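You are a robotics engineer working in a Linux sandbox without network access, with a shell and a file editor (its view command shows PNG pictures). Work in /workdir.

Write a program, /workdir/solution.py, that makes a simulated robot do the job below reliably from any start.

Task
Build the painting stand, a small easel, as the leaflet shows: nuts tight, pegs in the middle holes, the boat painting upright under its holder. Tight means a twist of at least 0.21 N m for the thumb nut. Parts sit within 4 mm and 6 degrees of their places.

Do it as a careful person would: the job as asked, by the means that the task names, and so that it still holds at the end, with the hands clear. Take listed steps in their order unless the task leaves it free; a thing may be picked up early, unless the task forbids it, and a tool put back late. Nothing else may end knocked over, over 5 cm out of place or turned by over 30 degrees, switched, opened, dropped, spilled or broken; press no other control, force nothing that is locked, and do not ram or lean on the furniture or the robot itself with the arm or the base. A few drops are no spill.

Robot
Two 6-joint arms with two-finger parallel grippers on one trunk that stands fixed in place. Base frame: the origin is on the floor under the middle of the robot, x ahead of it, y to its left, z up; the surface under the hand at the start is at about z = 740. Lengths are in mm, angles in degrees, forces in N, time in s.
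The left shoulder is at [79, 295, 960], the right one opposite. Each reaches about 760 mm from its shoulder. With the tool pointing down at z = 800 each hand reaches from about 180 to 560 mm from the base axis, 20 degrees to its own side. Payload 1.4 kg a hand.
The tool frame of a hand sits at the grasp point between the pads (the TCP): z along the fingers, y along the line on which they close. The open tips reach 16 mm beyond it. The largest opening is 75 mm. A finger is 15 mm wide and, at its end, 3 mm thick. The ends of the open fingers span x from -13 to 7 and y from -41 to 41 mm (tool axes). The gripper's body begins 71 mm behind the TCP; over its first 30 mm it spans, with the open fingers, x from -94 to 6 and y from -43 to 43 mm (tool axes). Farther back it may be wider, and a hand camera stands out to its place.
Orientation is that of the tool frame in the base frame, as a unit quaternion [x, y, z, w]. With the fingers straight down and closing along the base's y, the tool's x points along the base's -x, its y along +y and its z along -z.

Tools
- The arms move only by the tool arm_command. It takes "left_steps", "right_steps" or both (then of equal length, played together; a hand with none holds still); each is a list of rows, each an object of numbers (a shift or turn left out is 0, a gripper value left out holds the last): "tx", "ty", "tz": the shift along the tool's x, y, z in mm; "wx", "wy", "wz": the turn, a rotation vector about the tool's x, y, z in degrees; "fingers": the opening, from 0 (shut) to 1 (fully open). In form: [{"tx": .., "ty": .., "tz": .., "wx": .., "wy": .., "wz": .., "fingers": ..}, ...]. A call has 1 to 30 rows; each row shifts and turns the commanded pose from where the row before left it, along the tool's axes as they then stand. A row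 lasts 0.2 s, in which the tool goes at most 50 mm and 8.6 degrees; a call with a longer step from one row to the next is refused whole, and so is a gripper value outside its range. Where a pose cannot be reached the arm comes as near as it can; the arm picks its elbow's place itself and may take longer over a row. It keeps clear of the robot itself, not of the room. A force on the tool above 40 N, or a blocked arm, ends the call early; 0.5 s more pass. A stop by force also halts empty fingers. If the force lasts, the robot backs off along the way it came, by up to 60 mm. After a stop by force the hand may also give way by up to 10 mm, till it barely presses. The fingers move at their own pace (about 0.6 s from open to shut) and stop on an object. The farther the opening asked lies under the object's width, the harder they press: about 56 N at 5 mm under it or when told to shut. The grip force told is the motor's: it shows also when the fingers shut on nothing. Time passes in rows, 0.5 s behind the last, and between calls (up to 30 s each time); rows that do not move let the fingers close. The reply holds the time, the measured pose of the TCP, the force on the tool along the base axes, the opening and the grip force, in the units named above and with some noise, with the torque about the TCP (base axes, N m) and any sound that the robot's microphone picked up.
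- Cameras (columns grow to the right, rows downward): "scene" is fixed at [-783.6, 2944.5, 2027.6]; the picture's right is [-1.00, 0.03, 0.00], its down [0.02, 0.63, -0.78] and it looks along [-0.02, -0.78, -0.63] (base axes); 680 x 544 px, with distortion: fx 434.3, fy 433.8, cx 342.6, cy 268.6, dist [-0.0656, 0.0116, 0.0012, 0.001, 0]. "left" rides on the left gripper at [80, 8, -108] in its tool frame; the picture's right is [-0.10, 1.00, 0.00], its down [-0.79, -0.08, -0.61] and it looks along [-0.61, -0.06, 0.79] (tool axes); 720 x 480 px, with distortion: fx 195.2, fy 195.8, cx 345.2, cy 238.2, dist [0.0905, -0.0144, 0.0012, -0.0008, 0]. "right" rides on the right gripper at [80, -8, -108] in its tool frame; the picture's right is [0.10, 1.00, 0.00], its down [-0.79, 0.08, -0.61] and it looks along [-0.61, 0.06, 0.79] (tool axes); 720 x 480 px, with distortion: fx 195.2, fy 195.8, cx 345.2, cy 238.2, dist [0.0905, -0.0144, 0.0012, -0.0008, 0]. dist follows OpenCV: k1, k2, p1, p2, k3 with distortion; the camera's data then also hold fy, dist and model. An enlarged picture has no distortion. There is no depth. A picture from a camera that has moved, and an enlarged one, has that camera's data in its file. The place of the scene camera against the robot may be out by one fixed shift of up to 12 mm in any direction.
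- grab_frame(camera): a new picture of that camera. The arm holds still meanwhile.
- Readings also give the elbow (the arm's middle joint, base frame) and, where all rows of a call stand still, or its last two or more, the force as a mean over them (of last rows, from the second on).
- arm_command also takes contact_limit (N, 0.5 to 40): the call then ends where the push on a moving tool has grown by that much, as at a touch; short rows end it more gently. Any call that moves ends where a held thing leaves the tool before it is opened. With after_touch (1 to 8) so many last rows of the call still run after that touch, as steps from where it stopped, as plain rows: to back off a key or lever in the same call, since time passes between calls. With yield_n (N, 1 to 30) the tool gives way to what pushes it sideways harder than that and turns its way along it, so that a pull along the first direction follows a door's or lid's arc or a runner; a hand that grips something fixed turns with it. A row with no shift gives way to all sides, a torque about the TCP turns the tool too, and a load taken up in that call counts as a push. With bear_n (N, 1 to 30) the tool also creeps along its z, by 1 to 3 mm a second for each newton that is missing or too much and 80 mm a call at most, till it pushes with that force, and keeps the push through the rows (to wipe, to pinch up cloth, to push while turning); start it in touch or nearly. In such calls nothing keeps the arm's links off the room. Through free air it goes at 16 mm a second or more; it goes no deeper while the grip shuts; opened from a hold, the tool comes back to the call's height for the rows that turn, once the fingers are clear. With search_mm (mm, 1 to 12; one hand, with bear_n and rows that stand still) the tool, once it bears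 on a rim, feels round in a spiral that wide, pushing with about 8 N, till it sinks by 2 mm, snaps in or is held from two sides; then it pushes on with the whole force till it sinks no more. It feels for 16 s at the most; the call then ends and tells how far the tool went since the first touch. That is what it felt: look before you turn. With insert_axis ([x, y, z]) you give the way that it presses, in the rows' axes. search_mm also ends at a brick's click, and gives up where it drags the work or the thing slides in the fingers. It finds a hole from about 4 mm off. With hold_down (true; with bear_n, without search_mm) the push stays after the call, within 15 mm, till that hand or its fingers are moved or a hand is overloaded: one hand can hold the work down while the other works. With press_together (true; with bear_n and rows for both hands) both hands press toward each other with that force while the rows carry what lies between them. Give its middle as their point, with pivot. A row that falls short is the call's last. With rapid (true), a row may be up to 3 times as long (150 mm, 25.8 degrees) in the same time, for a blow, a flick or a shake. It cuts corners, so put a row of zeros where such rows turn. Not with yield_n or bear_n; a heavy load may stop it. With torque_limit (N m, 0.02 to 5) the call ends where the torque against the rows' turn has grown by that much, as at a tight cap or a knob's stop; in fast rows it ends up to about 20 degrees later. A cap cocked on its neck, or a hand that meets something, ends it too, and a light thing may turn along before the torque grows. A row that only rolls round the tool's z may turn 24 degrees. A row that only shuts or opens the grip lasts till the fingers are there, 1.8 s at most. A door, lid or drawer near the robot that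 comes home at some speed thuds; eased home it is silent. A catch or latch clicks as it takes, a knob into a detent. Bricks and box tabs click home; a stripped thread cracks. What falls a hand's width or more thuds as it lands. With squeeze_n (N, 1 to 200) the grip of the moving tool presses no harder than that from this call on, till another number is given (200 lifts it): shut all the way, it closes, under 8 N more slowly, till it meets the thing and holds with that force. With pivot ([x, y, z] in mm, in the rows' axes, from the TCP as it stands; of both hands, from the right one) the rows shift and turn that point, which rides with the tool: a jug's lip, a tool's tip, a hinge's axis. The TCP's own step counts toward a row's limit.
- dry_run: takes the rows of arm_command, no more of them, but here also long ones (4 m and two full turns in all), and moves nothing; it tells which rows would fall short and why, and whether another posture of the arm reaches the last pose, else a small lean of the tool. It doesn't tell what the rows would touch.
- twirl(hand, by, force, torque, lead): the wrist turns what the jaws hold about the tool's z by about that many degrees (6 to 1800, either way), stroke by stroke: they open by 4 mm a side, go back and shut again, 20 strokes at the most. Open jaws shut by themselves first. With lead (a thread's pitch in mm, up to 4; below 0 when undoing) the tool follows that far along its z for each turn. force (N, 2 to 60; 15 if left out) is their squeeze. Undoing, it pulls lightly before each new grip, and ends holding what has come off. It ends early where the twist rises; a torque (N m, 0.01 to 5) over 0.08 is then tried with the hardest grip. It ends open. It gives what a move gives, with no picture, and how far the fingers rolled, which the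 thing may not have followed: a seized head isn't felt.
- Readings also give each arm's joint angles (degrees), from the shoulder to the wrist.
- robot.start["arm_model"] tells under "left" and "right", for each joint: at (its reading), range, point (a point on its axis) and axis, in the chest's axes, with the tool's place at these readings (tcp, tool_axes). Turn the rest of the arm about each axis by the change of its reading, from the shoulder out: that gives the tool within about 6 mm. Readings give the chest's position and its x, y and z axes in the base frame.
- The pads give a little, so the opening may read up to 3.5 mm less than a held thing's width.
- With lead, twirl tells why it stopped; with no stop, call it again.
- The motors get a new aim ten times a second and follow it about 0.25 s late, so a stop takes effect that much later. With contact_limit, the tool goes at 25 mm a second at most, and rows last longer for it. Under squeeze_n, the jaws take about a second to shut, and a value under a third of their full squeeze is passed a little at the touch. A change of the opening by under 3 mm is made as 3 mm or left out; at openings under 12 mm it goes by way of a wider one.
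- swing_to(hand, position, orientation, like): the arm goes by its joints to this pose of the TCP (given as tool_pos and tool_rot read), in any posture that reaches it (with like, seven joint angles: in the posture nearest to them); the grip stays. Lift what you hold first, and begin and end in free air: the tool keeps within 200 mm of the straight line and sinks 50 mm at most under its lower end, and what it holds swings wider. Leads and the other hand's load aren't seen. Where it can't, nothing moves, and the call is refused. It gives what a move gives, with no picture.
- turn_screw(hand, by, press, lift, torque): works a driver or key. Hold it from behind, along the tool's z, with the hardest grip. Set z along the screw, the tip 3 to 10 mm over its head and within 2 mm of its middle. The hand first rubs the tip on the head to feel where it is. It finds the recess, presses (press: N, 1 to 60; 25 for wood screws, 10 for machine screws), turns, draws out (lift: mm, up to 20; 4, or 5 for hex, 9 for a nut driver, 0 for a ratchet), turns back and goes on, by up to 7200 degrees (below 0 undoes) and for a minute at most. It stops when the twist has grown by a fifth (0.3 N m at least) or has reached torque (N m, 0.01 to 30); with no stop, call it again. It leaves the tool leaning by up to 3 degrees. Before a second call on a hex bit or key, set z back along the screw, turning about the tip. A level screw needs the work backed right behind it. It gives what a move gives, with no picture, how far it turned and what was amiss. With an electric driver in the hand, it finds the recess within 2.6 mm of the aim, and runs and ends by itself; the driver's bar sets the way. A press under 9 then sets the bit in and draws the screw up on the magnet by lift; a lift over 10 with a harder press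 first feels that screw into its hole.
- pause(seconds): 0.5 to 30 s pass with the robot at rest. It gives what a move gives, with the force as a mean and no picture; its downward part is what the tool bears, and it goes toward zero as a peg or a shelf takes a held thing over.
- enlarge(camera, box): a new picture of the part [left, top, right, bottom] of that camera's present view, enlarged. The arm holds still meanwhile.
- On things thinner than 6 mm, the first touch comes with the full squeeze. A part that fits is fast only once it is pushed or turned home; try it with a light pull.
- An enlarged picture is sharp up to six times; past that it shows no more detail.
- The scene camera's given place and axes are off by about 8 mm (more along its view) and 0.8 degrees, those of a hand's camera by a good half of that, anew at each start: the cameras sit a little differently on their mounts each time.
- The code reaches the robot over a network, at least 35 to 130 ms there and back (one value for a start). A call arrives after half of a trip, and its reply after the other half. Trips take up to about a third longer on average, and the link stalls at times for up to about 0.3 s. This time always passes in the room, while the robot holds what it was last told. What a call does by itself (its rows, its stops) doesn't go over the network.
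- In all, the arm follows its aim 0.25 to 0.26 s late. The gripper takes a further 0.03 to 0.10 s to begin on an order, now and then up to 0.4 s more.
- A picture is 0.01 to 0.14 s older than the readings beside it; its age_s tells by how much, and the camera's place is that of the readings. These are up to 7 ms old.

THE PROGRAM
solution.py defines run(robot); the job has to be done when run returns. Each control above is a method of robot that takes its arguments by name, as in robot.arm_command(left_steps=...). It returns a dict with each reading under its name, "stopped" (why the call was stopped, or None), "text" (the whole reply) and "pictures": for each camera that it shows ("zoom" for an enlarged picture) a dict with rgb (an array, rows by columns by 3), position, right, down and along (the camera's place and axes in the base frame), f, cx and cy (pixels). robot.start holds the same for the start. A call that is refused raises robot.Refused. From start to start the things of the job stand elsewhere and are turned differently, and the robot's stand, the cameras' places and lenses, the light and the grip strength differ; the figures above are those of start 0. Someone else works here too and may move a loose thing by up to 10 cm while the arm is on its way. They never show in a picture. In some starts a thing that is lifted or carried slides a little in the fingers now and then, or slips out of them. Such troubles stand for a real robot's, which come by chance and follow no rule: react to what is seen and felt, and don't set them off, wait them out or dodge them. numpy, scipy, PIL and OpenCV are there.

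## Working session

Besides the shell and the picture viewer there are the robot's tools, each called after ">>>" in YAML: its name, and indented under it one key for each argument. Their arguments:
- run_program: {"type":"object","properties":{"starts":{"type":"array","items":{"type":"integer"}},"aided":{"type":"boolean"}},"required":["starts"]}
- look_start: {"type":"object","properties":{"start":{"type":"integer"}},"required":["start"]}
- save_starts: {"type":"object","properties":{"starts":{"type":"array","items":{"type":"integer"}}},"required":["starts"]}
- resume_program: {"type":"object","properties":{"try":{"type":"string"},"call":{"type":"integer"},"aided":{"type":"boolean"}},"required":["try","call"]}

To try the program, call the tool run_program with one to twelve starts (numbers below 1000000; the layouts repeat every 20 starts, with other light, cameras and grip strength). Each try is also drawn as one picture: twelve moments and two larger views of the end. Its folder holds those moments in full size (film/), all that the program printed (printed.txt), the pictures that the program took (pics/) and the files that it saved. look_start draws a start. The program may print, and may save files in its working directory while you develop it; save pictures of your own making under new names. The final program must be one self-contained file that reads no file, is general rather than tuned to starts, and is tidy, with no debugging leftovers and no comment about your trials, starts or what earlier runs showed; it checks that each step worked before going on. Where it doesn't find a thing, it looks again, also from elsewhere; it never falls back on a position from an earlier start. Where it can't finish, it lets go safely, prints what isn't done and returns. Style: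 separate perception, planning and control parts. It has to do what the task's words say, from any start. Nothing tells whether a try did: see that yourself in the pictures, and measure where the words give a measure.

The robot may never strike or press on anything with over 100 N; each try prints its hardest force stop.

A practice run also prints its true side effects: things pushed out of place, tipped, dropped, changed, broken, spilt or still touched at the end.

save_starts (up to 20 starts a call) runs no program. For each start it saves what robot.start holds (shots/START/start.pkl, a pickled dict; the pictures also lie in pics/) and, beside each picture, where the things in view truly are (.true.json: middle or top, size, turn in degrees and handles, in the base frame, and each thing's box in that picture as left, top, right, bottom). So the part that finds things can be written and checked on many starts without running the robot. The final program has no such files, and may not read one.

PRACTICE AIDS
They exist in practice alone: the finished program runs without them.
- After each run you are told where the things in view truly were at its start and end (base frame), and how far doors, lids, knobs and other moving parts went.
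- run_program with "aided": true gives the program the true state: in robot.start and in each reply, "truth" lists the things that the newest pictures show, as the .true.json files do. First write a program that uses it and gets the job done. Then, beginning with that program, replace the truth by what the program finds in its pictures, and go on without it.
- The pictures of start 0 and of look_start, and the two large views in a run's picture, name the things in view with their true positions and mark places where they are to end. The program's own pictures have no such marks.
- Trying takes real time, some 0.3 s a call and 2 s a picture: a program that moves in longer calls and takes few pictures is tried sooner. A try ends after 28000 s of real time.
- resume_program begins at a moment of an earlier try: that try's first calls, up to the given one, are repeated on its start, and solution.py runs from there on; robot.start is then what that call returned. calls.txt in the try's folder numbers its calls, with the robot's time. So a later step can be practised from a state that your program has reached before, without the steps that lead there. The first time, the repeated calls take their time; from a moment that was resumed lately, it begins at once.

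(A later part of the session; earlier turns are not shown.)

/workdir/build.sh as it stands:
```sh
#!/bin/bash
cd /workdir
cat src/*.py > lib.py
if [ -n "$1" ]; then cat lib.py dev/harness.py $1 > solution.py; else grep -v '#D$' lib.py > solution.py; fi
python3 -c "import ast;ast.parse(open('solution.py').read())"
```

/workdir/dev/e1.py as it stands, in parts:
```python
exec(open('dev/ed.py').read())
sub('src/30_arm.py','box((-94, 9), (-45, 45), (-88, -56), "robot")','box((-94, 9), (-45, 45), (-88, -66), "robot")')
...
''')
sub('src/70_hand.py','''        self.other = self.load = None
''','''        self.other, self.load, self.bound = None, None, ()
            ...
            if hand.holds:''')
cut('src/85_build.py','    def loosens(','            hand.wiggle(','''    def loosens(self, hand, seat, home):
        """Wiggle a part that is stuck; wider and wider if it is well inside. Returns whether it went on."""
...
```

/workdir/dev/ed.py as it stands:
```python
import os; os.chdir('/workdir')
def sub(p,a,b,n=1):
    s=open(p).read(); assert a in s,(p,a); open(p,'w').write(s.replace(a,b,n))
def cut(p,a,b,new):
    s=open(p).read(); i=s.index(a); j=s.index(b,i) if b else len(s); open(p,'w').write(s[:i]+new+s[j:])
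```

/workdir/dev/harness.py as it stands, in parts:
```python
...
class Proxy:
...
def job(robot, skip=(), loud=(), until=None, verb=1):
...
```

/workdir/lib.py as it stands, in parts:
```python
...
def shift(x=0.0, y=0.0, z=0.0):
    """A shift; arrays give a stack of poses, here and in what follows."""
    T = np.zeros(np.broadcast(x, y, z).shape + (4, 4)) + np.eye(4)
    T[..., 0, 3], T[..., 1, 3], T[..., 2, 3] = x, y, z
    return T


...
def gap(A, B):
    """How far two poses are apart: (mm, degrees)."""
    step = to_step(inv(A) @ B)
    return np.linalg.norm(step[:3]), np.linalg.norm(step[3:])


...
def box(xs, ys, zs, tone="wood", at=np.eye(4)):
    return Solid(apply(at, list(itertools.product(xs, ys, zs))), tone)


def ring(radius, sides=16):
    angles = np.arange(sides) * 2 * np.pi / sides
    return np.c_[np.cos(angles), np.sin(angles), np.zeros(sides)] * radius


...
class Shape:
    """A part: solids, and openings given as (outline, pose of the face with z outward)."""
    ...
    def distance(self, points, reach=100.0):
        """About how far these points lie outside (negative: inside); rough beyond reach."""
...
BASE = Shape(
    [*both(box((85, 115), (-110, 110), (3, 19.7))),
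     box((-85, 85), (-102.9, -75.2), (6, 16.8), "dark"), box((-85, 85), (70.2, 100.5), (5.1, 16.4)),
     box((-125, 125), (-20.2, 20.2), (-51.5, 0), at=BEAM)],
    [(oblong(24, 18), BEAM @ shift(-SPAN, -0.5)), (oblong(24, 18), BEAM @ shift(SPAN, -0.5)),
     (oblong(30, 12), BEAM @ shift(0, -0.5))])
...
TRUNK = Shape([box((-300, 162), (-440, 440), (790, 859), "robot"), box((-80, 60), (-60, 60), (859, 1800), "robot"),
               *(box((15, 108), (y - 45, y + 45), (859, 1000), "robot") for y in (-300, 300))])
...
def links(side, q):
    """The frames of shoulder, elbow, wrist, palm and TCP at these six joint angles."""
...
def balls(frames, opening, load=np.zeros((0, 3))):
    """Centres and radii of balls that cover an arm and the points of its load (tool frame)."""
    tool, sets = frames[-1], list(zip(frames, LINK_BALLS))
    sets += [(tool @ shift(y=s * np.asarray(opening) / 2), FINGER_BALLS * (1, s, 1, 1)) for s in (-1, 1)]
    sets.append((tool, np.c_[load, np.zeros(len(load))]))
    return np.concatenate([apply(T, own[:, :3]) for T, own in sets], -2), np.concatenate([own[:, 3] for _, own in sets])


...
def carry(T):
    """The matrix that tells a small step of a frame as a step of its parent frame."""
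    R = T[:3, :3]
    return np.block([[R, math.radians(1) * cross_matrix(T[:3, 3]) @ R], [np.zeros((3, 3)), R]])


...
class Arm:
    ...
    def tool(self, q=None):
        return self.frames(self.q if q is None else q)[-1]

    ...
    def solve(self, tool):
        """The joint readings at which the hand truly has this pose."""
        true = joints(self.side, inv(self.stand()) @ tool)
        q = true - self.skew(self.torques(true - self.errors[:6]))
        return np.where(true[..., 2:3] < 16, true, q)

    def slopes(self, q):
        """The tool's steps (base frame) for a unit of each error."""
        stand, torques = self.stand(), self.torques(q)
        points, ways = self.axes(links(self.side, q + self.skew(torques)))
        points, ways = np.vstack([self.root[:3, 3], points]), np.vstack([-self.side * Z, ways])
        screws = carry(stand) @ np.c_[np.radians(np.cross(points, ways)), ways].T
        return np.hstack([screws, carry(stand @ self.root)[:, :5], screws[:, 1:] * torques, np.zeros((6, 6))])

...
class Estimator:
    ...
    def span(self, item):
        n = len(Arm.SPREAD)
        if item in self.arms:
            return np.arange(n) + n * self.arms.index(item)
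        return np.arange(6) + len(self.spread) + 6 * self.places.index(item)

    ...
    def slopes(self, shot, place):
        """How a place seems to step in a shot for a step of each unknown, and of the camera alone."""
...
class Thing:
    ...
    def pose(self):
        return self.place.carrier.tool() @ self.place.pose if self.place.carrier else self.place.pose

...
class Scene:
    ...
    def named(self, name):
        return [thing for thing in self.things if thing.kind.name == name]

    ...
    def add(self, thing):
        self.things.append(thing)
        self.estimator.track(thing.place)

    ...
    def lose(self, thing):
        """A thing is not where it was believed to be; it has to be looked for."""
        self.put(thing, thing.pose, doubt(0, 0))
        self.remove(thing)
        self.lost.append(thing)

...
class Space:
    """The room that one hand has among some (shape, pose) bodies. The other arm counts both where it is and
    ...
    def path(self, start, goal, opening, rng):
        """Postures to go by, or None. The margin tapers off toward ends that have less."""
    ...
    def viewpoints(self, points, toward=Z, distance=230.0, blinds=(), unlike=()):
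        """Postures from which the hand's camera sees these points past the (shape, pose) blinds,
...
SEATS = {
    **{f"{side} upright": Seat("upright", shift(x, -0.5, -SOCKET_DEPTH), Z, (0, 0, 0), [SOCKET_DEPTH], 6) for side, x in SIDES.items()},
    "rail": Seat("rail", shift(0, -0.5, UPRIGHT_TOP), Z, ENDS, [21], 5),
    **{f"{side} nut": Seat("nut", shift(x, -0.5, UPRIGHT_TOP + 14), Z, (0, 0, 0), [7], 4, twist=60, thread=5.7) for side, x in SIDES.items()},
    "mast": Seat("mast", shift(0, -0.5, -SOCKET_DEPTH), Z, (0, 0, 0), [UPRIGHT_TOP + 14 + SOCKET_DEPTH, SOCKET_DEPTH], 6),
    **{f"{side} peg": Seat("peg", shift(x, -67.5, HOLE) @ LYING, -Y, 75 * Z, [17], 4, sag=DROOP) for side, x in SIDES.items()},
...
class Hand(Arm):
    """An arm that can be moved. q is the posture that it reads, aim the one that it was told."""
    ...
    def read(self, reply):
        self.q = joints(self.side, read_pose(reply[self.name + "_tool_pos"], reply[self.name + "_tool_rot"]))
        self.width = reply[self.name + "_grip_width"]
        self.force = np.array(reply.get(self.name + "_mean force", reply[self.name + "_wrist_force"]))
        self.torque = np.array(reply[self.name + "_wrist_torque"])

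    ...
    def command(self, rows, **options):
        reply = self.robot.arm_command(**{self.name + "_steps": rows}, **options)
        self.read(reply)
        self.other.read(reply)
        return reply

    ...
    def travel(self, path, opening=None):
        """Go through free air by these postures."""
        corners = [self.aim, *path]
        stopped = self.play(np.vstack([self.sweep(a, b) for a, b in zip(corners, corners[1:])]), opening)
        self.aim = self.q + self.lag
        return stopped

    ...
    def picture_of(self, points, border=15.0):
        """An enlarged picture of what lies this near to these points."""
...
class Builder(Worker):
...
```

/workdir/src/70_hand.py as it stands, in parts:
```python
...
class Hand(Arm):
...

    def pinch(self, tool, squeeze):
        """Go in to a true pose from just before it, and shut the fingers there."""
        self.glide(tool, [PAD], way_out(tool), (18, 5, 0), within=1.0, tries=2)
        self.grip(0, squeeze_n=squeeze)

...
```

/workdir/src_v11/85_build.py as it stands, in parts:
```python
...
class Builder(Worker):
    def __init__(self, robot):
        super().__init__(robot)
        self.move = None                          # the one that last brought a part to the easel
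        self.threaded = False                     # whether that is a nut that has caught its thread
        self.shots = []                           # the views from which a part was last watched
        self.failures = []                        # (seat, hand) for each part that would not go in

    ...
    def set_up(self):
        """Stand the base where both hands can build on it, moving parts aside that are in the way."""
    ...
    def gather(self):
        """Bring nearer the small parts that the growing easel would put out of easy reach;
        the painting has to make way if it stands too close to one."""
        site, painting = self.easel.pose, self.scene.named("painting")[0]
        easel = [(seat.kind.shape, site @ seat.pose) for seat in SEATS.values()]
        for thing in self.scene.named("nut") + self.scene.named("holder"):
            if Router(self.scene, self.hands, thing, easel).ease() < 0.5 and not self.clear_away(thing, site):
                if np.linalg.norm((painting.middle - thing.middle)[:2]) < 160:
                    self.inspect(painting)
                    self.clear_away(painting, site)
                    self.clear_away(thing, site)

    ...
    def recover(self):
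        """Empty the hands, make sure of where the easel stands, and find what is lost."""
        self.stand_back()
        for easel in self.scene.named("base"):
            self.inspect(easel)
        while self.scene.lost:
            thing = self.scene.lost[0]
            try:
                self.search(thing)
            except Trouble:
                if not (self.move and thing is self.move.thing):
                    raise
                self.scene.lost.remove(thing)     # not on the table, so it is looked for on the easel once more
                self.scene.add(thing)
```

```bash
cd /workdir; cat mont.py; P=runs/052_start127/pics; python3 mont.py v/a.png 4 0.45 $P/{037,045,054,056,062,070,074,082,086,098,100,103}_zoom.png; sed -n 30,105p runs/052_start127/calls.txt | awk '{printf "%s:%s:%s ", $1,$2,substr($4,1,3)}'
```

```text
import sys,cv2,numpy as np
out=sys.argv[1]; nc=int(sys.argv[2]); sc=float(sys.argv[3]); fs=sys.argv[4:]
ims=[cv2.imread(f) for f in fs]
h=max(i.shape[0] for i in ims); w=max(i.shape[1] for i in ims)
nr=(len(ims)+nc-1)//nc
M=np.zeros((nr*h,nc*w,3),np.uint8)
for k,i in enumerate(ims):
    i=i.copy(); cv2.putText(i,fs[k][-28:],(3,14),0,0.5,(0,255,255),1)
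    M[k//nc*h:k//nc*h+i.shape[0],k%nc*w:k%nc*w+i.shape[1]]=i
cv2.imwrite(out,cv2.resize(M,None,fx=sc,fy=sc,interpolation=cv2.INTER_AREA if sc<1 else cv2.INTER_CUBIC))
30:65.2:arm 31:65.2:enl 32:66.9:arm 33:68.2:arm 34:69.2:arm 35:70.0:arm 36:71.1:arm 37:73.1:arm 38:73.2:enl 39:77.5:arm 40:78.4:arm 41:83.8:arm 42:84.8:arm 43:89.3:arm 44:89.3:enl 45:93.5:arm 46:93.5:enl 47:106.8:arm 48:108.2:arm 49:113.9:arm 50:114.0:enl 51:115.9:arm 52:117.1:arm 53:117.8:arm 54:118.8:arm 55:120.0:arm 56:121.9:arm 57:122.0:enl 58:130.5:arm 59:132.6:arm 60:132.7:enl 61:134.1:arm 62:135.2:arm 63:136.8:arm 64:137.8:arm 65:138.9:arm 66:140.9:arm 67:140.9:enl 68:150.1:arm 69:152.9:arm 70:152.9:enl 71:154.9:arm 72:156.1:arm 73:157.0:arm 74:158.2:arm 75:160.3:arm 76:161.3:arm 77:166.0:arm 78:167.0:arm 79:170.3:arm 80:170.3:enl 81:172.4:arm 82:172.4:enl 83:176.9:arm 84:177.0:enl 85:187.6:arm 86:190.4:arm 87:190.5:enl 88:193.7:arm 89:193.7:enl 90:200.7:arm 91:206.9:arm 92:206.9:enl 93:208.7:arm 94:209.9:arm 95:210.8:arm 96:212.0:arm 97:213.9:arm 98:214.0:enl 99:219.8:arm 100:219.8:enl 101:220.0:enl 102:225.0:arm 103:225.1:enl 104:232.6:arm 105:232.7:enl 
```

View /workdir/v/a.png

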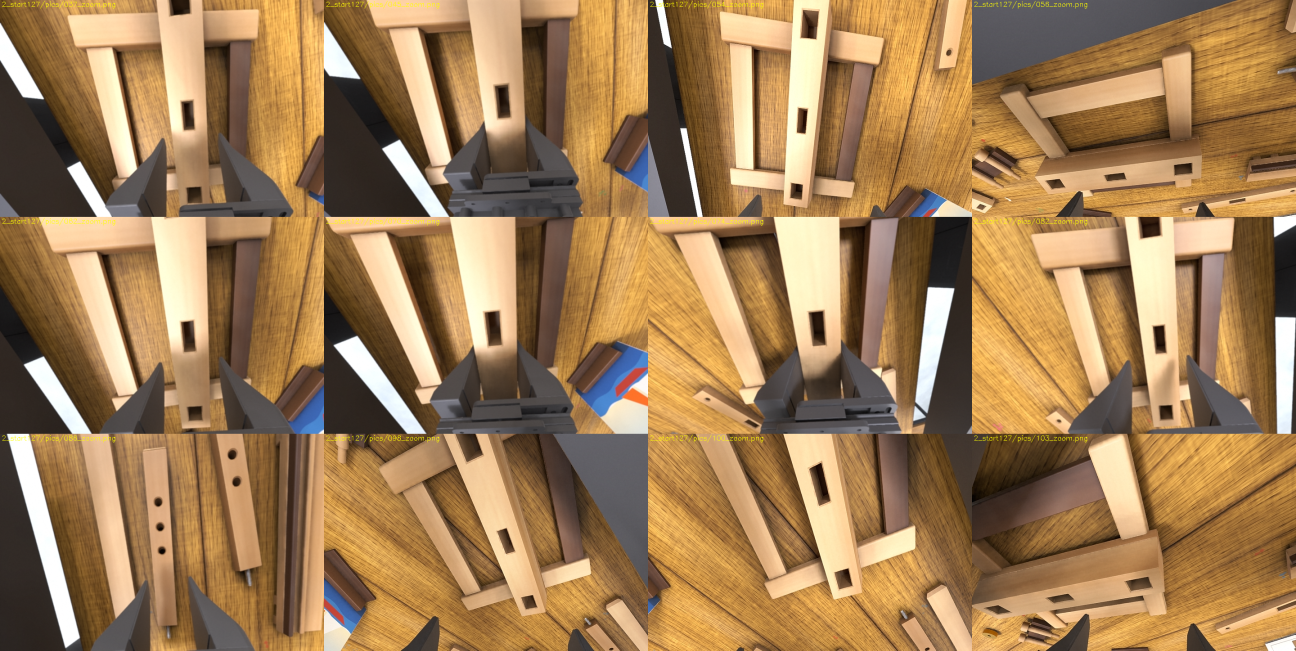

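```bash
cd /workdir; cp solution.py final_052.py; cat > solution.py <<'E'
def run(robot):
    T = robot.grab_frame(camera='scene').get('truth') or []
    print([(t['name'], t['centre'], t.get('turn')) for t in T if 'base' in t['name']])
E
```

```text
(no output)
```

>>> resume_program:
  try: "052_start127"
  call: 68
  aided: true

```text
start 127: the program ran to its end; ended at 150 s after 1 calls; force stops 0; side effects: none; picture: runs/053_start127/film.png
truly, at the start (base frame, mm): easel base middle [308.0, -38.0, 775.0], turned 78.0 degrees; easel upright middle [275.0, 268.0, 749.0], turned -3.0 degrees; ledge peg middle [318.0, -265.0, 758.0], turned -74.0 degrees; easel upright middle [361.0, 325.0, 749.0], turned 8.0 degrees; ledge peg middle [335.0, -324.0, 758.0], turned -74.0 degrees; easel mast middle [220.0, 314.0, 746.0], turned 0.0 degrees; cross rail middle [523.0, 155.0, 747.0], turned -81.0 degrees; canvas ledge middle [429.0, 284.0, 755.0], turned -90.0 degrees; canvas holder middle [409.0, -427.0, 751.0], turned -64.0 degrees; boat painting middle [548.0, -203.0, 836.0], turned -118.0 degrees; thumb nut middle [232.0, -259.0, 747.0], turned -56.0 degrees; thumb nut middle [256.0, -399.0, 747.0], turned -107.0 degrees; peg rest middle [323.0, -296.0, 749.0], turned -74.0 degrees; slotted rest middle [548.0, -203.0, 755.0], turned -118.0 degrees
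truly, at the end (base frame, mm): easel base middle [272.0, -74.0, 775.0], turned -113.0 degrees; easel upright middle [275.0, 268.0, 749.0], turned -3.0 degrees; ledge peg middle [318.0, -265.0, 758.0], turned -74.0 degrees; easel upright middle [361.0, 325.0, 749.0], turned 8.0 degrees; ledge peg middle [335.0, -324.0, 758.0], turned -74.0 degrees; easel mast middle [220.0, 314.0, 746.0], turned 0.0 degrees; cross rail middle [523.0, 155.0, 747.0], turned -81.0 degrees; canvas ledge middle [429.0, 284.0, 755.0], turned -90.0 degrees; canvas holder middle [409.0, -427.0, 751.0], turned -64.0 degrees; boat painting middle [548.0, -203.0, 836.0], turned -118.0 degrees; thumb nut middle [232.0, -259.0, 747.0], turned -56.0 degrees; thumb nut middle [256.0, -399.0, 747.0], turned -107.0 degrees; peg rest middle [323.0, -296.0, 749.0], turned -74.0 degrees; slotted rest middle [548.0, -203.0, 755.0], turned -118.0 degrees
[('easel base', [272.0, -74.0, 775.0], None)]
```

```bash
cd /workdir; for p in 037 045 054 056 062 070 074 082; do python3 -c "
import json,numpy as np;d=json.load(open('runs/052_start127/pics/${p}_zoom.json'));print('$p',np.round(d['position']),np.round(d['along'],2),np.round(d['right'],2))"; done; cat dev/q6.py; cat dev/t12.py
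```

```text
037 [292. -30. 954.] [ 0.01 -0.42 -0.91] [ 0.97 -0.23  0.11]
045 [298. -31. 929.] [-0.01 -0.44 -0.9 ] [ 0.97 -0.23  0.11]
054 [ 361.  -53. 1116.] [-0.   -0.45 -0.89] [ 1.    0.08 -0.04]
056 [ 116.   51. 1019.] [ 0.83 -0.26 -0.49] [ 0.24  0.97 -0.09]
062 [310. -17. 949.] [ 0.05 -0.57 -0.82] [ 0.99 -0.09  0.12]
070 [320. -20. 933.] [ 0.04 -0.59 -0.81] [ 0.99 -0.09  0.12]
074 [317. -50. 944.] [ 0.06  0.44 -0.9 ] [-0.94  0.33  0.1 ]
082 [330. -51. 986.] [ 0.07  0.32 -0.95] [-0.94  0.34  0.04]
exec(open('off.py').read())
VERB[0]=0
for run in sys.argv[1:]:
    w=cp_of(run,'survey'); ref=[(t.kind.name,t.middle,t.pose) for t in w.scene.things]
    pics=pics_of(run,8,29); shots=[]
    for h in w.hands: h.q=stance(h,*PARKED); h.width=75
    for i,p in enumerate(pics[:10]):
        for h in w.hands: h.q=stance(h,*PARKED)
        shots.append(shot_of(w.hands[i//5],p))
    sc=w.scene
    for t in list(sc.things): sc.remove(t)
    t0=time.time(); ok=sc.find_base(shots); sc.find_rest(shots); o=''
    for n,m,P in ref:
        ts=sc.named(n)
        d=min([np.linalg.norm(t.middle-m) for t in ts],default=999)
        if d>3: o+=f' {n} {d:.0f}'
    low=[]
    ch=Chart(shots)
    for t in sc.things:
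        if t.kind.name in('mast','upright','ledge','rail','holder','nut'):
            r,s=t.footing(); low.append(f'{t.kind.name[:2]}{ch.score(signs(t.kind,r),s):.2f}')
    print(run,round(time.time()-t0),'OFF:'+o if o else 'same',*low,flush=True)
def run(robot):
    import sys, contextlib
    buf = open('log.txt', 'w')
    try:
        with contextlib.redirect_stdout(buf): job(robot, loud=list(SEATS))
    finally:
        buf.close()
        print(''.join(l[:150].rstrip()+'\n' for l in open('log.txt') if l.startswith(('Trouble', 'NOT', 'BUILT', 'TRUE ledge', 'TRUE right press', 'TRUE holder', 'A peg'))))
```

```bash
cd /workdir; cp final_052.py solution.py; grep -H "not where it was\|cannot be seen together" runs/0{3,4,5}*/printed.txt | sed 's/runs\///; s/\/printed.txt:Trouble: the//; s/is not where it was//' | tr '\n' ';'; echo; ls runs | wc -l
```

```text
030_start4 mast ;034_start3 nut and its place cannot be seen together;036_start3 upright ;036_start3 upright ;036_start3 upright ;036_start3 upright ;036_start3 upright ;036_start4 painting ;036_start4 painting ;036_start4 painting ;036_start4 painting ;037_start17 mast ;037_start17 mast ;037_start17 mast ;037_start17 mast ;037_start17 mast ;037_start17 mast ;037_start17 mast ;037_start4 peg ;040_start17 base ;040_start17 upright and its place cannot be seen together;040_start24 peg ;040_start3 upright ;040_start3 ledge and its place cannot be seen together;040_start3 ledge and its place cannot be seen together;040_start3 ledge and its place cannot be seen together;040_start3 ledge and its place cannot be seen together;040_start7 ledge and its place cannot be seen together;040_start7 ledge and its place cannot be seen together;040_start7 ledge and its place cannot be seen together;040_start7 ledge and its place cannot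 be seen together;042_start25 nut ;042_start25 nut ;042_start25 nut ;042_start7 base ;043_start13 nut ;043_start13 nut ;043_start13 upright ;043_start13 ledge ;043_start13 ledge ;043_start13 ledge ;043_start13 ledge ;043_start13 ledge ;043_start13 ledge ;043_start13 ledge ;043_start22 nut ;043_start22 nut ;043_start22 nut ;043_start22 nut ;043_start22 nut ;043_start22 nut ;043_start22 nut ;043_start25 nut ;043_start25 nut ;043_start25 nut ;043_start25 nut ;043_start25 nut ;043_start25 nut ;043_start29 ledge ;044_start42 upright and its place cannot be seen together;044_start42 upright ;045_start66 base ;045_start66 base ;045_start66 peg ;045_start66 peg ;045_start66 peg ;045_start66 peg ;045_start66 peg ;045_start66 peg ;045_start66 peg ;045_start68 holder ;045_start68 holder ;045_start68 holder ;046_start68 upright ;046_start68 ledge and its place cannot be seen together;046_start68 painting ;046_start75 upright ;046_start76 rail ;047_start92 painting ;047_start94 base ;047_start94 upright and its place cannot be seen together;047_start94 upright and its place cannot be seen together;047_start94 upright and its place cannot be seen together;047_start94 upright and its place cannot be seen together;047_start94 upright and its place cannot be seen together;047_start94 upright and its place cannot be seen together;047_start94 upright and its place cannot be seen together;048_start102 ledge ;048_start112 nut ;048_start112 painting ;048_start114 painting ;048_start116 mast ;049_start114 holder ;050_start10/printed.txt:    raise Trouble(f"the {thing.kind.name} ");050_start10/printed.txt:<run_path>.Trouble: the base ;050_start3 holder ;051_start10 nut ;051_start14 base ;051_start14 ledge ;052_start121 base ;052_start121 upright ;052_start135 holder ;052_start138 upright ;
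120
```

```bash
cd /workdir; python3 - <<'E'
exec(open('dev/ed.py').read())
sub('src/85_build.py','''        self.move = None                          # the one that last brought a part to the easel
''','''        self.site = None                          # where the base has been set up
        self.move = None                          # the one that last brought a part to the easel
''')
sub('src/85_build.py','''        site, painting = self.easel.pose, self.scene.named("painting")[0]
        easel = [(seat.kind.shape, site @ seat.pose) for seat in SEATS.values()]
''','''        site, painting = self.easel.pose, self.scene.named("painting")[0]
        self.site, easel = site, [(seat.kind.shape, site @ seat.pose) for seat in SEATS.values()]
''')
sub('src/85_build.py','''                self.scene.add(thing)
''','''                self.scene.add(thing)
        if self.site is not None and self.easel.shape is BASE and np.dot(gap(self.site, self.easel.pose), (1, 3)) > 30:
            self.set_up()
            self.gather()
''')
sub('src/85_build.py','''"""Empty the hands, make sure of where the easel stands, and find what is lost."""''','''"""Empty the hands, make sure of where the easel stands, and find what is lost.
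        A base that has been moved while still bare is set up anew."""''')
E
grep -c "amiss" runs/0{4,5}*/printed.txt | grep -v ":0" | tr '\n' ' '; grep enlarge runs/052_start135/calls.txt | awk '{printf "%s:%d ", $1,$2}' | cut -c1-600
```

```text
runs/040_start3/printed.txt:1 runs/046_start76/printed.txt:7 runs/047_start85/printed.txt:2 runs/050_start14/printed.txt:1 runs/050_start3/printed.txt:1 runs/051_start10/printed.txt:1 runs/051_start14/printed.txt:1 runs/051_start3/printed.txt:1 runs/052_start135/printed.txt:5 4:2 5:2 9:9 11:11 13:14 15:16 17:18 20:21 22:24 24:26 26:28 28:30 31:67 37:75 39:80 46:89 49:100 55:108 57:113 64:124 68:137 79:156 81:160 95:177 97:181 108:200 110:205 123:221 126:226 140:243 143:248 149:255 151:262 158:271 160:277 166:285 168:291 169:291 171:298 174:309 177:320 198:346 199:346 202:350 206:369 213:377 216:386 223:395 225:397 231:405 234:414 235:414 237:419 239:425 241:430 257:448 258:448 261:452 266:465 272:472 274:477 275:477 277:484 279:488 281:492 297:509 298:509 301:513 307:532 313:539 315:544 323:553 327:559 337:568 338:569 351:586 352:586 359:594 368:603 471:854 474:863
```

```bash
cd /workdir; P=runs/052_start135/pics; python3 - <<'E'
import json,glob,os,numpy as np
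for p in sorted(glob.glob('runs/052_start135/pics/*_zoom.json'),key=lambda f:int(os.path.basename(f).split('_')[0]))[12:50]:
    d=json.load(open(p)); print(os.path.basename(p)[:3],np.round(d['position']).astype(int),end='; ')
E
```

```text
037 [363 166 930]; 044 [362 165 913]; 047 [305  -9 914]; 055 [306 -18 936]; 060 [334 -37 938]; 067 [334 -30 922]; 070 [329 -44 926]; 078 [330 -45 965]; 083 [107 -35 929]; 097 [ 178   86 1147]; 099 [104 -36 931]; 115 [ 177   79 1140]; 117 [105 -34 937]; 130 [ 175   86 1148]; 132 [104 -38 930]; 147 [ 177   77 1140]; 150 [104 -33 932]; 166 [ 177   80 1140]; 169 [104 -34 936]; 175 [104 -34 914]; 178 [418 482 916]; 185 [424 480 914]; 188 [287 343 937]; 194 [286 351 935]; 196 [197 142 952]; 197 [197 143 952]; 200 [151  25 908]; 203 [ 345  -75 1001]; 207 [179  -3 905]; 229 [189 138 903]; 230 [189 138 903]; 233 [166 141 939]; 238 [342 383 914]; 245 [342 382 906]; 249 [316 261 908]; 256 [317 261 909]; 258 [321 364 940]; 265 [318 353 936]; 
```

```bash
cd /workdir; P=runs/052_start135/pics; python3 mont.py v/a.png 4 0.45 $P/{083,099,117,132,150,169,175,097}_zoom.png; sed -n 68,81p runs/052_start135/calls.txt | awk '{printf "%s:%s:%s ", $1,$2,substr($4,1,3)}'
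```

```text
68:137.2:enl 69:139.0:arm 70:139.8:arm 71:140.8:arm 72:142.0:arm 73:143.2:arm 74:145.2:arm 75:146.5:arm 76:151.7:arm 77:152.7:arm 78:156.7:arm 79:156.8:enl 80:160.8:arm 81:160.9:enl 
```

View /workdir/v/a.png

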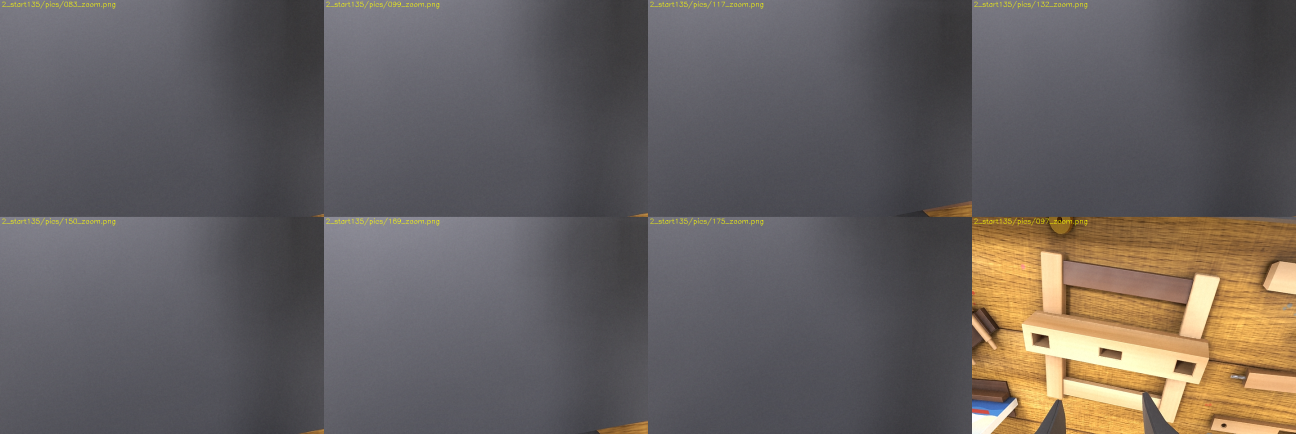

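```bash
cd /workdir; cat > dev/t14.py <<'E'
def run(robot):
    R = Proxy(robot)
    w = Builder(R); l, r = w.hands
    print('width', l.width, r.width, 'tool', l.tool()[:3].round(2), 'q', l.q, 'force', l.force)
    T = R.grab_frame(camera='scene').get('truth') or []
    print([(t['name'], t['centre']) for t in T if 'nut' in t['name']])
    pts = np.array([175, -61, 750.]) + ring(20, 8)
    for toward in ((0.2, -1, 0.35), (1, -0.6, 0.6)):
        sp = Space(r, [(Shape([box((150,700),(-700,700),(740,830))]), np.eye(4)), (Shape([box((400,540),(-310,-150),(740,940))]), np.eye(4))])
        q = sp.viewpoints(pts, toward=np.array(toward), distance=200, blinds=[(TRUNK, np.eye(4))])[0]
        r.travel(sp.path(r.q, q, r.width, w.rng))
        s = r.picture_of(pts, 30); print(s.pose[:3, 3])
E
./build.sh dev/t14.py
```

```text
(no output)
```

>>> resume_program:
  try: "052_start135"
  call: 73
  aided: true

```text
start 135: the program ran to its end; ended at 152 s after 8 calls; force stops 0; side effects: none; picture: runs/054_start135/film.png
truly, at the start (base frame, mm): easel base middle [352.0, 33.0, 775.0], turned 88.0 degrees; easel upright middle [271.0, 366.0, 749.0], turned 1.0 degrees; ledge peg middle [324.0, -203.0, 758.0], turned -53.0 degrees; easel upright middle [334.0, 305.0, 749.0], turned 3.0 degrees; ledge peg middle [360.0, -252.0, 758.0], turned -53.0 degrees; easel mast middle [214.0, 351.0, 746.0], turned -2.0 degrees; cross rail middle [422.0, 318.0, 747.0], turned 92.0 degrees; canvas ledge middle [521.0, 259.0, 755.0], turned -91.0 degrees; canvas holder middle [389.0, -344.0, 751.0], turned -17.0 degrees; boat painting middle [469.0, -229.0, 836.0], turned -84.0 degrees; thumb nut middle [175.0, -61.0, 747.0], turned -11.0 degrees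; thumb nut middle [304.0, -324.0, 747.0], turned 98.0 degrees; peg rest middle [339.0, -230.0, 749.0], turned -53.0 degrees; slotted rest middle [469.0, -229.0, 755.0], turned -84.0 degrees
truly, at the end (base frame, mm): easel base middle [322.0, 25.0, 775.0], turned -92.0 degrees; ledge peg middle [324.0, -203.0, 758.0], turned -53.0 degrees; easel upright middle [334.0, 305.0, 749.0], turned 3.0 degrees; ledge peg middle [360.0, -252.0, 758.0], turned -53.0 degrees; easel mast middle [214.0, 351.0, 746.0], turned -2.0 degrees; cross rail middle [422.0, 318.0, 747.0], turned 92.0 degrees; canvas ledge middle [521.0, 259.0, 755.0], turned -91.0 degrees; canvas holder middle [389.0, -344.0, 751.0], turned -17.0 degrees; boat painting middle [469.0, -229.0, 836.0], turned -84.0 degrees; thumb nut middle [175.0, -61.0, 747.0], turned -11.0 degrees; thumb nut middle [304.0, -324.0, 747.0], turned 98.0 degrees; peg rest middle [339.0, -230.0, 749.0], turned -53.0 degrees; slotted rest middle [469.0, -229.0, 755.0], turned -84.0 degrees
width 43.3 55.5 tool [[ -1.    0.2  -0.  177.4]
 [  0.2   1.    0.  -52.2]
 [  0.    0.   -1.  781.1]] q [65.8 40.7 95.8 45.4 89.5 55.5] force [0.2 1.1 0.4]
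[('thumb nut', [175.0, -61.0, 747.0]), ('thumb nut', [304.0, -324.0, 747.0])]
[ 176.1 -325.3 1023.4]
[ 176.1 -325.4 1023.4]
```

```bash
cd /workdir; ls runs/054_start135/pics/; python3 mont.py v/a.png 1 1 $(ls runs/054_start135/pics/*zoom.png | tail -1)
```

```text
092_left.json
092_left.png
093_right.json
093_right.png
094_scene.json
094_scene.png
096_zoom.json
096_zoom.png
098_zoom.json
098_zoom.png
```

View /workdir/v/a.png

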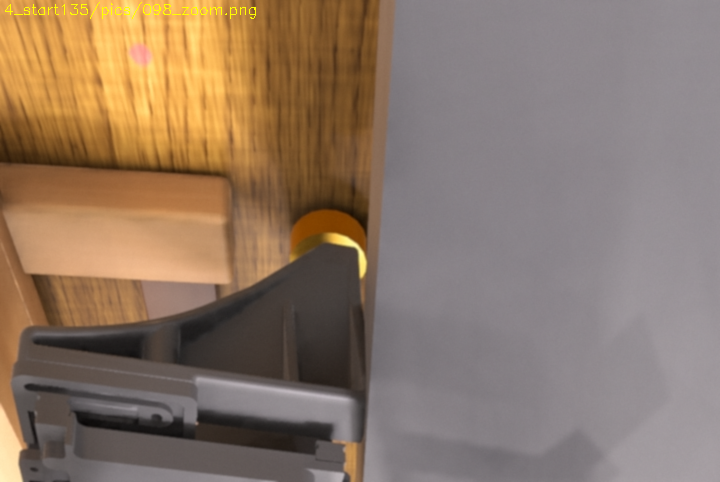

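```bash
cd /workdir; cat > dev/t14.py <<'E'
def run(robot):
    R = Proxy(robot)
    w = Builder(R); l, r = w.hands
    T = links(1, l.q)[-1]
    print('read', T[:3].round(3).tolist(), l.q)
    print(R.dry_run(left_steps=[{'tz': 3}] * 8)['text'][:900])
    cen, rad = balls(links(1, l.q), 43)
    d = TRUNK.distance(cen) - rad; k = np.argsort(d)[:4]; print(k, d[k], cen[k], rad[k])
    for i in range(6):
        rep = l.command([{'tz': 3}, {}])
        print(rep['left_tool_pos'], rep['left_wrist_force'], rep['stopped'], [x for x in rep['text'].split('\n') if not x.startswith(('left', 'right', 'time', 'chest'))][:3])
E
./build.sh dev/t14.py
```

```text
(no output)
```

>>> resume_program:
  try: "052_start135"
  call: 73

```text
start 135: the program ran to its end; ended at 152 s after 10 calls; force stops 0; side effects: none; picture: runs/055_start135/film.png
truly, at the start (base frame, mm): easel base middle [352.0, 33.0, 775.0], turned 88.0 degrees; easel upright middle [271.0, 366.0, 749.0], turned 1.0 degrees; ledge peg middle [324.0, -203.0, 758.0], turned -53.0 degrees; easel upright middle [334.0, 305.0, 749.0], turned 3.0 degrees; ledge peg middle [360.0, -252.0, 758.0], turned -53.0 degrees; easel mast middle [214.0, 351.0, 746.0], turned -2.0 degrees; cross rail middle [422.0, 318.0, 747.0], turned 92.0 degrees; canvas ledge middle [521.0, 259.0, 755.0], turned -91.0 degrees; canvas holder middle [389.0, -344.0, 751.0], turned -17.0 degrees; boat painting middle [469.0, -229.0, 836.0], turned -84.0 degrees; thumb nut middle [175.0, -61.0, 747.0], turned -11.0 degrees; thumb nut middle [304.0, -324.0, 747.0], turned 98.0 degrees; peg rest middle [339.0, -230.0, 749.0], turned -53.0 degrees; slotted rest middle [469.0, -229.0, 755.0], turned -84.0 degrees
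truly, at the end (base frame, mm): easel base middle [322.0, 25.0, 775.0], turned -92.0 degrees; ledge peg middle [324.0, -203.0, 758.0], turned -53.0 degrees; easel upright middle [334.0, 305.0, 749.0], turned 3.0 degrees; ledge peg middle [360.0, -252.0, 758.0], turned -53.0 degrees; easel mast middle [214.0, 351.0, 746.0], turned -2.0 degrees; cross rail middle [422.0, 318.0, 747.0], turned 92.0 degrees; canvas ledge middle [521.0, 259.0, 755.0], turned -91.0 degrees; canvas holder middle [389.0, -344.0, 751.0], turned -17.0 degrees; boat painting middle [469.0, -229.0, 836.0], turned -84.0 degrees; thumb nut middle [175.0, -61.0, 747.0], turned -11.0 degrees; thumb nut middle [304.0, -324.0, 747.0], turned 98.0 degrees; peg rest middle [339.0, -230.0, 749.0], turned -53.0 degrees; slotted rest middle [469.0, -229.0, 755.0], turned -84.0 degrees
read [[-0.984, 0.178, -0.022, 178.1], [0.177, 0.984, 0.026, -54.4], [0.026, 0.022, -0.999, 784.7]] [65.8 40.7 95.8 45.4 89.5 55.5]
every row is in reach
[21 47 44 41] [0.9 2.7 4.2 4.6] [[184.9 -84.9 865.8]
 [179.7 -93.  840.7]
 [177.2 -88.2 824.9]
 [173.6 -83.1 809.1]] [22. 15. 11.  7.]
[178.2, -54.4, 783.2] [-0.4, 0.8, 1.0] None []
[178.6, -54.9, 781.1] [-0.7, 0.6, 1.0] None []
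[178.5, -54.8, 781.1] [0.0, 0.0, 0.7] None []
[178.5, -55.0, 777.8] [0.6, 0.1, 0.7] None []
[178.4, -54.9, 777.8] [1.1, -0.2, 0.9] None []
[178.5, -54.7, 774.4] [0.3, 0.4, 1.0] None []
```

```bash
cd /workdir; cat > dev/t14.py <<'E'
_pinch = Hand.pinch
W = []
def _pp(h, tool, sq):
    _pinch(h, tool, sq)
    e = W[0].scene.estimator; S = h.slopes(h.q); S = carry(shift(*-h.tool()[:3, 3])) @ S
    C = S @ e.covariance[np.ix_(e.span(h), e.span(h))] @ S.T
    print('PINCH', h.name, 'want', tool[:3, 3], 'bel', h.tool()[:3, 3], 'read', links(h.side, h.q)[-1][:3, 3], 'aim', links(h.side, h.aim)[-1][:3, 3], 'sd', np.sqrt(np.diag(C))[:3], h.width)
Hand.pinch = _pp
_init = Builder.__init__
def _i(w, r):
    _init(w, r); W.append(w)
Builder.__init__ = _i
def run(robot):
    import sys, contextlib
    buf = open('log.txt', 'w')
    try:
        with contextlib.redirect_stdout(buf): job(robot, until='gather')
    finally:
        buf.close()
        print(''.join(l[:190].rstrip()+'\n' for l in open('log.txt') if l.startswith(('Trouble', 'NOT', 'PINCH')) or ' take ' in l))
E
./build.sh dev/t14.py
```

```text
(no output)
```

>>> run_program:
  starts: [135]

```text
start 135: the program ran to its end; ended at 119 s after 68 calls; force stops 0; side effects: none; picture: runs/056_start135/film.png
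truly, at the start (base frame, mm): easel base middle [352.0, 33.0, 775.0], turned 88.0 degrees; easel upright middle [271.0, 366.0, 749.0], turned 1.0 degrees; ledge peg middle [324.0, -203.0, 758.0], turned -53.0 degrees; easel upright middle [334.0, 305.0, 749.0], turned 3.0 degrees; ledge peg middle [360.0, -252.0, 758.0], turned -53.0 degrees; easel mast middle [214.0, 351.0, 746.0], turned -2.0 degrees; cross rail middle [422.0, 318.0, 747.0], turned 92.0 degrees; canvas ledge middle [521.0, 259.0, 755.0], turned -91.0 degrees; canvas holder middle [389.0, -344.0, 751.0], turned -17.0 degrees; boat painting middle [469.0, -229.0, 836.0], turned -84.0 degrees; thumb nut middle [175.0, -61.0, 747.0], turned -11.0 degrees; thumb nut middle [304.0, -324.0, 747.0], turned 98.0 degrees; peg rest middle [339.0, -230.0, 749.0], turned -53.0 degrees; slotted rest middle [469.0, -229.0, 755.0], turned -84.0 degrees
truly, at the end (base frame, mm): easel base middle [334.0, 45.0, 775.0], turned -97.0 degrees; easel upright middle [271.0, 366.0, 749.0], turned 1.0 degrees; ledge peg middle [324.0, -203.0, 758.0], turned -53.0 degrees; easel upright middle [334.0, 305.0, 749.0], turned 3.0 degrees; ledge peg middle [360.0, -252.0, 758.0], turned -53.0 degrees; easel mast middle [214.0, 351.0, 746.0], turned -2.0 degrees; cross rail middle [422.0, 318.0, 747.0], turned 92.0 degrees; canvas ledge middle [521.0, 259.0, 755.0], turned -91.0 degrees; canvas holder middle [389.0, -344.0, 751.0], turned -17.0 degrees; boat painting middle [469.0, -229.0, 836.0], turned -84.0 degrees; thumb nut middle [245.0, -144.0, 747.0], turned -27.0 degrees; thumb nut middle [304.0, -324.0, 747.0], turned 98.0 degrees; peg rest middle [339.0, -230.0, 749.0], turned -53.0 degrees; slotted rest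 middle [469.0, -229.0, 755.0], turned -84.0 degrees
[30] take base left m=11.3 last=True at [367.   9. 791.] z=[  1.   2. -10.] w=40.4 skew=0
PINCH left want [367.5   8.5 791.6] bel [367.6   8.2 789.8] read [366.2  12.8 793. ] aim [367.   13.6 792.9] sd [1.6 1.7 1.1] 39.9
[50] take nut left m=8.6 last=False at [180. -60. 764.] z=[  0.  -0. -10.] w=28.0 skew=0
PINCH left want [179.7 -59.7 763.8] bel [179.2 -58.6 762.4] read [177.8 -52.9 765.4] aim [177.  -50.6 762.4] sd [1.5 2.1 1.1] 26.6
```

```bash
cd /workdir; cat > dev/t14.py <<'E'
def run(robot):
    R = Proxy(robot)
    w = Builder(R); l, r = w.hands
    def room():
        cen, rad = balls(links(1, l.q), 43)
        d = TRUNK.distance(cen) - rad; k = np.argsort(d)[:3]; return k, d[k]
    for row in ({'tx': 2}, {'ty': 2}, {'ty': -2}, {'wz': 1}, {'wz': -1}, {'wy': 1}, {'wy': -1}, {'tx': 1, 'tz': 3}):
        print(row, R.dry_run(left_steps=[row] * 8)['text'][:230].replace('\n', ' '))
    for i in range(5):
        rep = l.command([{'tx': 2, 'tz': 4}, {}])
        print(rep['left_tool_pos'], rep['left_wrist_force'], rep['stopped'], room(), [x for x in rep['text'].split('\n') if not x.startswith(('left', 'right', 'time', 'chest'))][:3])
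E
./build.sh dev/t14.py
```

```text
(no output)
```

>>> resume_program:
  try: "052_start135"
  call: 73

```text
start 135: the program ran to its end; ended at 150 s after 16 calls; force stops 0; side effects: none; picture: runs/057_start135/film.png
truly, at the start (base frame, mm): easel base middle [352.0, 33.0, 775.0], turned 88.0 degrees; easel upright middle [271.0, 366.0, 749.0], turned 1.0 degrees; ledge peg middle [324.0, -203.0, 758.0], turned -53.0 degrees; easel upright middle [334.0, 305.0, 749.0], turned 3.0 degrees; ledge peg middle [360.0, -252.0, 758.0], turned -53.0 degrees; easel mast middle [214.0, 351.0, 746.0], turned -2.0 degrees; cross rail middle [422.0, 318.0, 747.0], turned 92.0 degrees; canvas ledge middle [521.0, 259.0, 755.0], turned -91.0 degrees; canvas holder middle [389.0, -344.0, 751.0], turned -17.0 degrees; boat painting middle [469.0, -229.0, 836.0], turned -84.0 degrees; thumb nut middle [175.0, -61.0, 747.0], turned -11.0 degrees; thumb nut middle [304.0, -324.0, 747.0], turned 98.0 degrees; peg rest middle [339.0, -230.0, 749.0], turned -53.0 degrees; slotted rest middle [469.0, -229.0, 755.0], turned -84.0 degrees
truly, at the end (base frame, mm): easel base middle [322.0, 25.0, 775.0], turned -92.0 degrees; ledge peg middle [324.0, -203.0, 758.0], turned -53.0 degrees; easel upright middle [334.0, 305.0, 749.0], turned 3.0 degrees; ledge peg middle [360.0, -252.0, 758.0], turned -53.0 degrees; easel mast middle [214.0, 351.0, 746.0], turned -2.0 degrees; cross rail middle [422.0, 318.0, 747.0], turned 92.0 degrees; canvas ledge middle [521.0, 259.0, 755.0], turned -91.0 degrees; canvas holder middle [389.0, -344.0, 751.0], turned -17.0 degrees; boat painting middle [469.0, -229.0, 836.0], turned -84.0 degrees; thumb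 nut middle [175.0, -61.0, 747.0], turned -11.0 degrees; thumb nut middle [304.0, -324.0, 747.0], turned 98.0 degrees; peg rest middle [339.0, -230.0, 749.0], turned -53.0 degrees; slotted rest middle [469.0, -229.0, 755.0], turned -84.0 degrees
{'tx': 2} every row is in reach
{'ty': 2} every row is in reach
{'ty': -2} every row is in reach
{'wz': 1} every row is in reach
{'wz': -1} every row is in reach
{'wy': 1} every row is in reach
{'wy': -1} every row is in reach
{'tx': 1, 'tz': 3} left hand would fall short: row 2, 3, 4, 5, 6, 7, 8 (row 2: the arm would meet the robot's body; short by 3.0 mm and 0.0 degrees; no clear posture reaches the last pose from here; it does with the tool turned by [-9.0, 12.0, 1.0] 
[178.4, -54.6, 784.5] [0.5, -1.1, 1.1] None (array([21, 47, 44]), array([1.1, 2.9, 4.4])) []
[178.2, -54.6, 784.6] [0.2, 0.4, 0.6] None (array([21, 47, 44]), array([0.9, 2.7, 4.2])) []
[178.2, -54.6, 784.6] [0.2, 0.3, -0.1] None (array([21, 47, 44]), array([0.9, 2.7, 4.2])) []
[178.2, -54.6, 784.5] [0.1, -0.6, 0.4] None (array([21, 47, 44]), array([0.9, 2.7, 4.2])) []
[178.2, -54.5, 784.5] [0.5, 0.4, 0.7] None (array([21, 47, 44]), array([0.9, 2.7, 4.2])) []
```

```bash
cd /workdir; python3 - <<'E'
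exec(open('dev/ed.py').read())
sub('src/70_hand.py','''    def pinch(self, tool, squeeze):
        """Go in to a true pose from just before it, and shut the fingers there."""
''','''    def may_go(self, tool):
        """Whether the robot would let the hand go straight to a true pose."""
        rows = self.rows([self.solve(tool) + self.aim - self.q])
        return "fall short" not in self.robot.dry_run(**{self.name + "_steps": rows})["text"]

    def pinch(self, tool, squeeze):
        """Go in to a true pose from just before it, and shut the fingers there; a little farther
        out if the robot would not let the hand come so near to its trunk."""
        tool = next((out for out in shift(x=np.arange(0, 5, 1.5)) @ tool if self.may_go(shift(x=-2.5) @ out)), tool)
''')
E
cat > dev/t14.py <<'E'
_pinch = Hand.pinch
_may = Hand.may_go
def _m(h, tool):
    r = _may(h, tool)
    if not r: print('PINCH no', h.robot.last['text'][:150].replace('\n', ' '))
    return r
Hand.may_go = _m
def _pp(h, tool, sq):
    _pinch(h, tool, sq)
    print('PINCH', h.name, 'want', tool[:3, 3], 'bel', h.tool()[:3, 3], 'read', links(h.side, h.q)[-1][:3, 3], 'aim', links(h.side, h.aim)[-1][:3, 3], h.width)
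Hand.pinch = _pp
def run(robot):
    import sys, contextlib
    buf = open('log.txt', 'w')
    try:
        with contextlib.redirect_stdout(buf): job(robot, until='gather')
    finally:
        buf.close()
        print(''.join(l[:190].rstrip()+'\n' for l in open('log.txt') if l.startswith(('Trouble', 'NOT', 'PINCH')) or ' take ' in l))
E
./build.sh dev/t14.py; grep -h "truly, at the start" -r runs 2>/dev/null | head -1 | cut -c1-100; python3 - <<'E'
import glob,json
for s in range(20):
    fs=glob.glob(f'/workdir/shots/{s}/**/*.true.json',recursive=True)
    nuts={}
    for f in fs:
        d=json.load(open(f)); d=d if isinstance(d,list) else d.get('things',d)
        for t in d:
            c=t.get('centre') or t.get('middle')
            if c and c[0]<215: nuts[tuple(c[:2])]=t['name'].split()[-1]
    print(s,nuts,end='; ')
E
```

```text
0 {}; 1 {(200.0, 354.0): 'mast'}; 2 {}; 3 {}; 4 {(204.0, 387.0): 'mast'}; 5 {}; 6 {}; 7 {}; 8 {(205.0, 305.0): 'mast'}; 9 {}; 10 {}; 11 {}; 12 {}; 13 {}; 14 {(206.0, 152.0): 'mast', (201.0, -434.0): 'holder', (195.0, -281.0): 'nut', (191.0, -559.0): 'nut'}; 15 {(214.0, 351.0): 'mast', (175.0, -61.0): 'nut'}; 16 {(202.0, 425.0): 'mast', (205.0, -350.0): 'holder', (214.0, 37.0): 'nut'}; 17 {(186.0, 227.0): 'mast'}; 18 {}; 19 {(206.0, 361.0): 'mast', (197.0, -152.0): 'nut'}; 
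```

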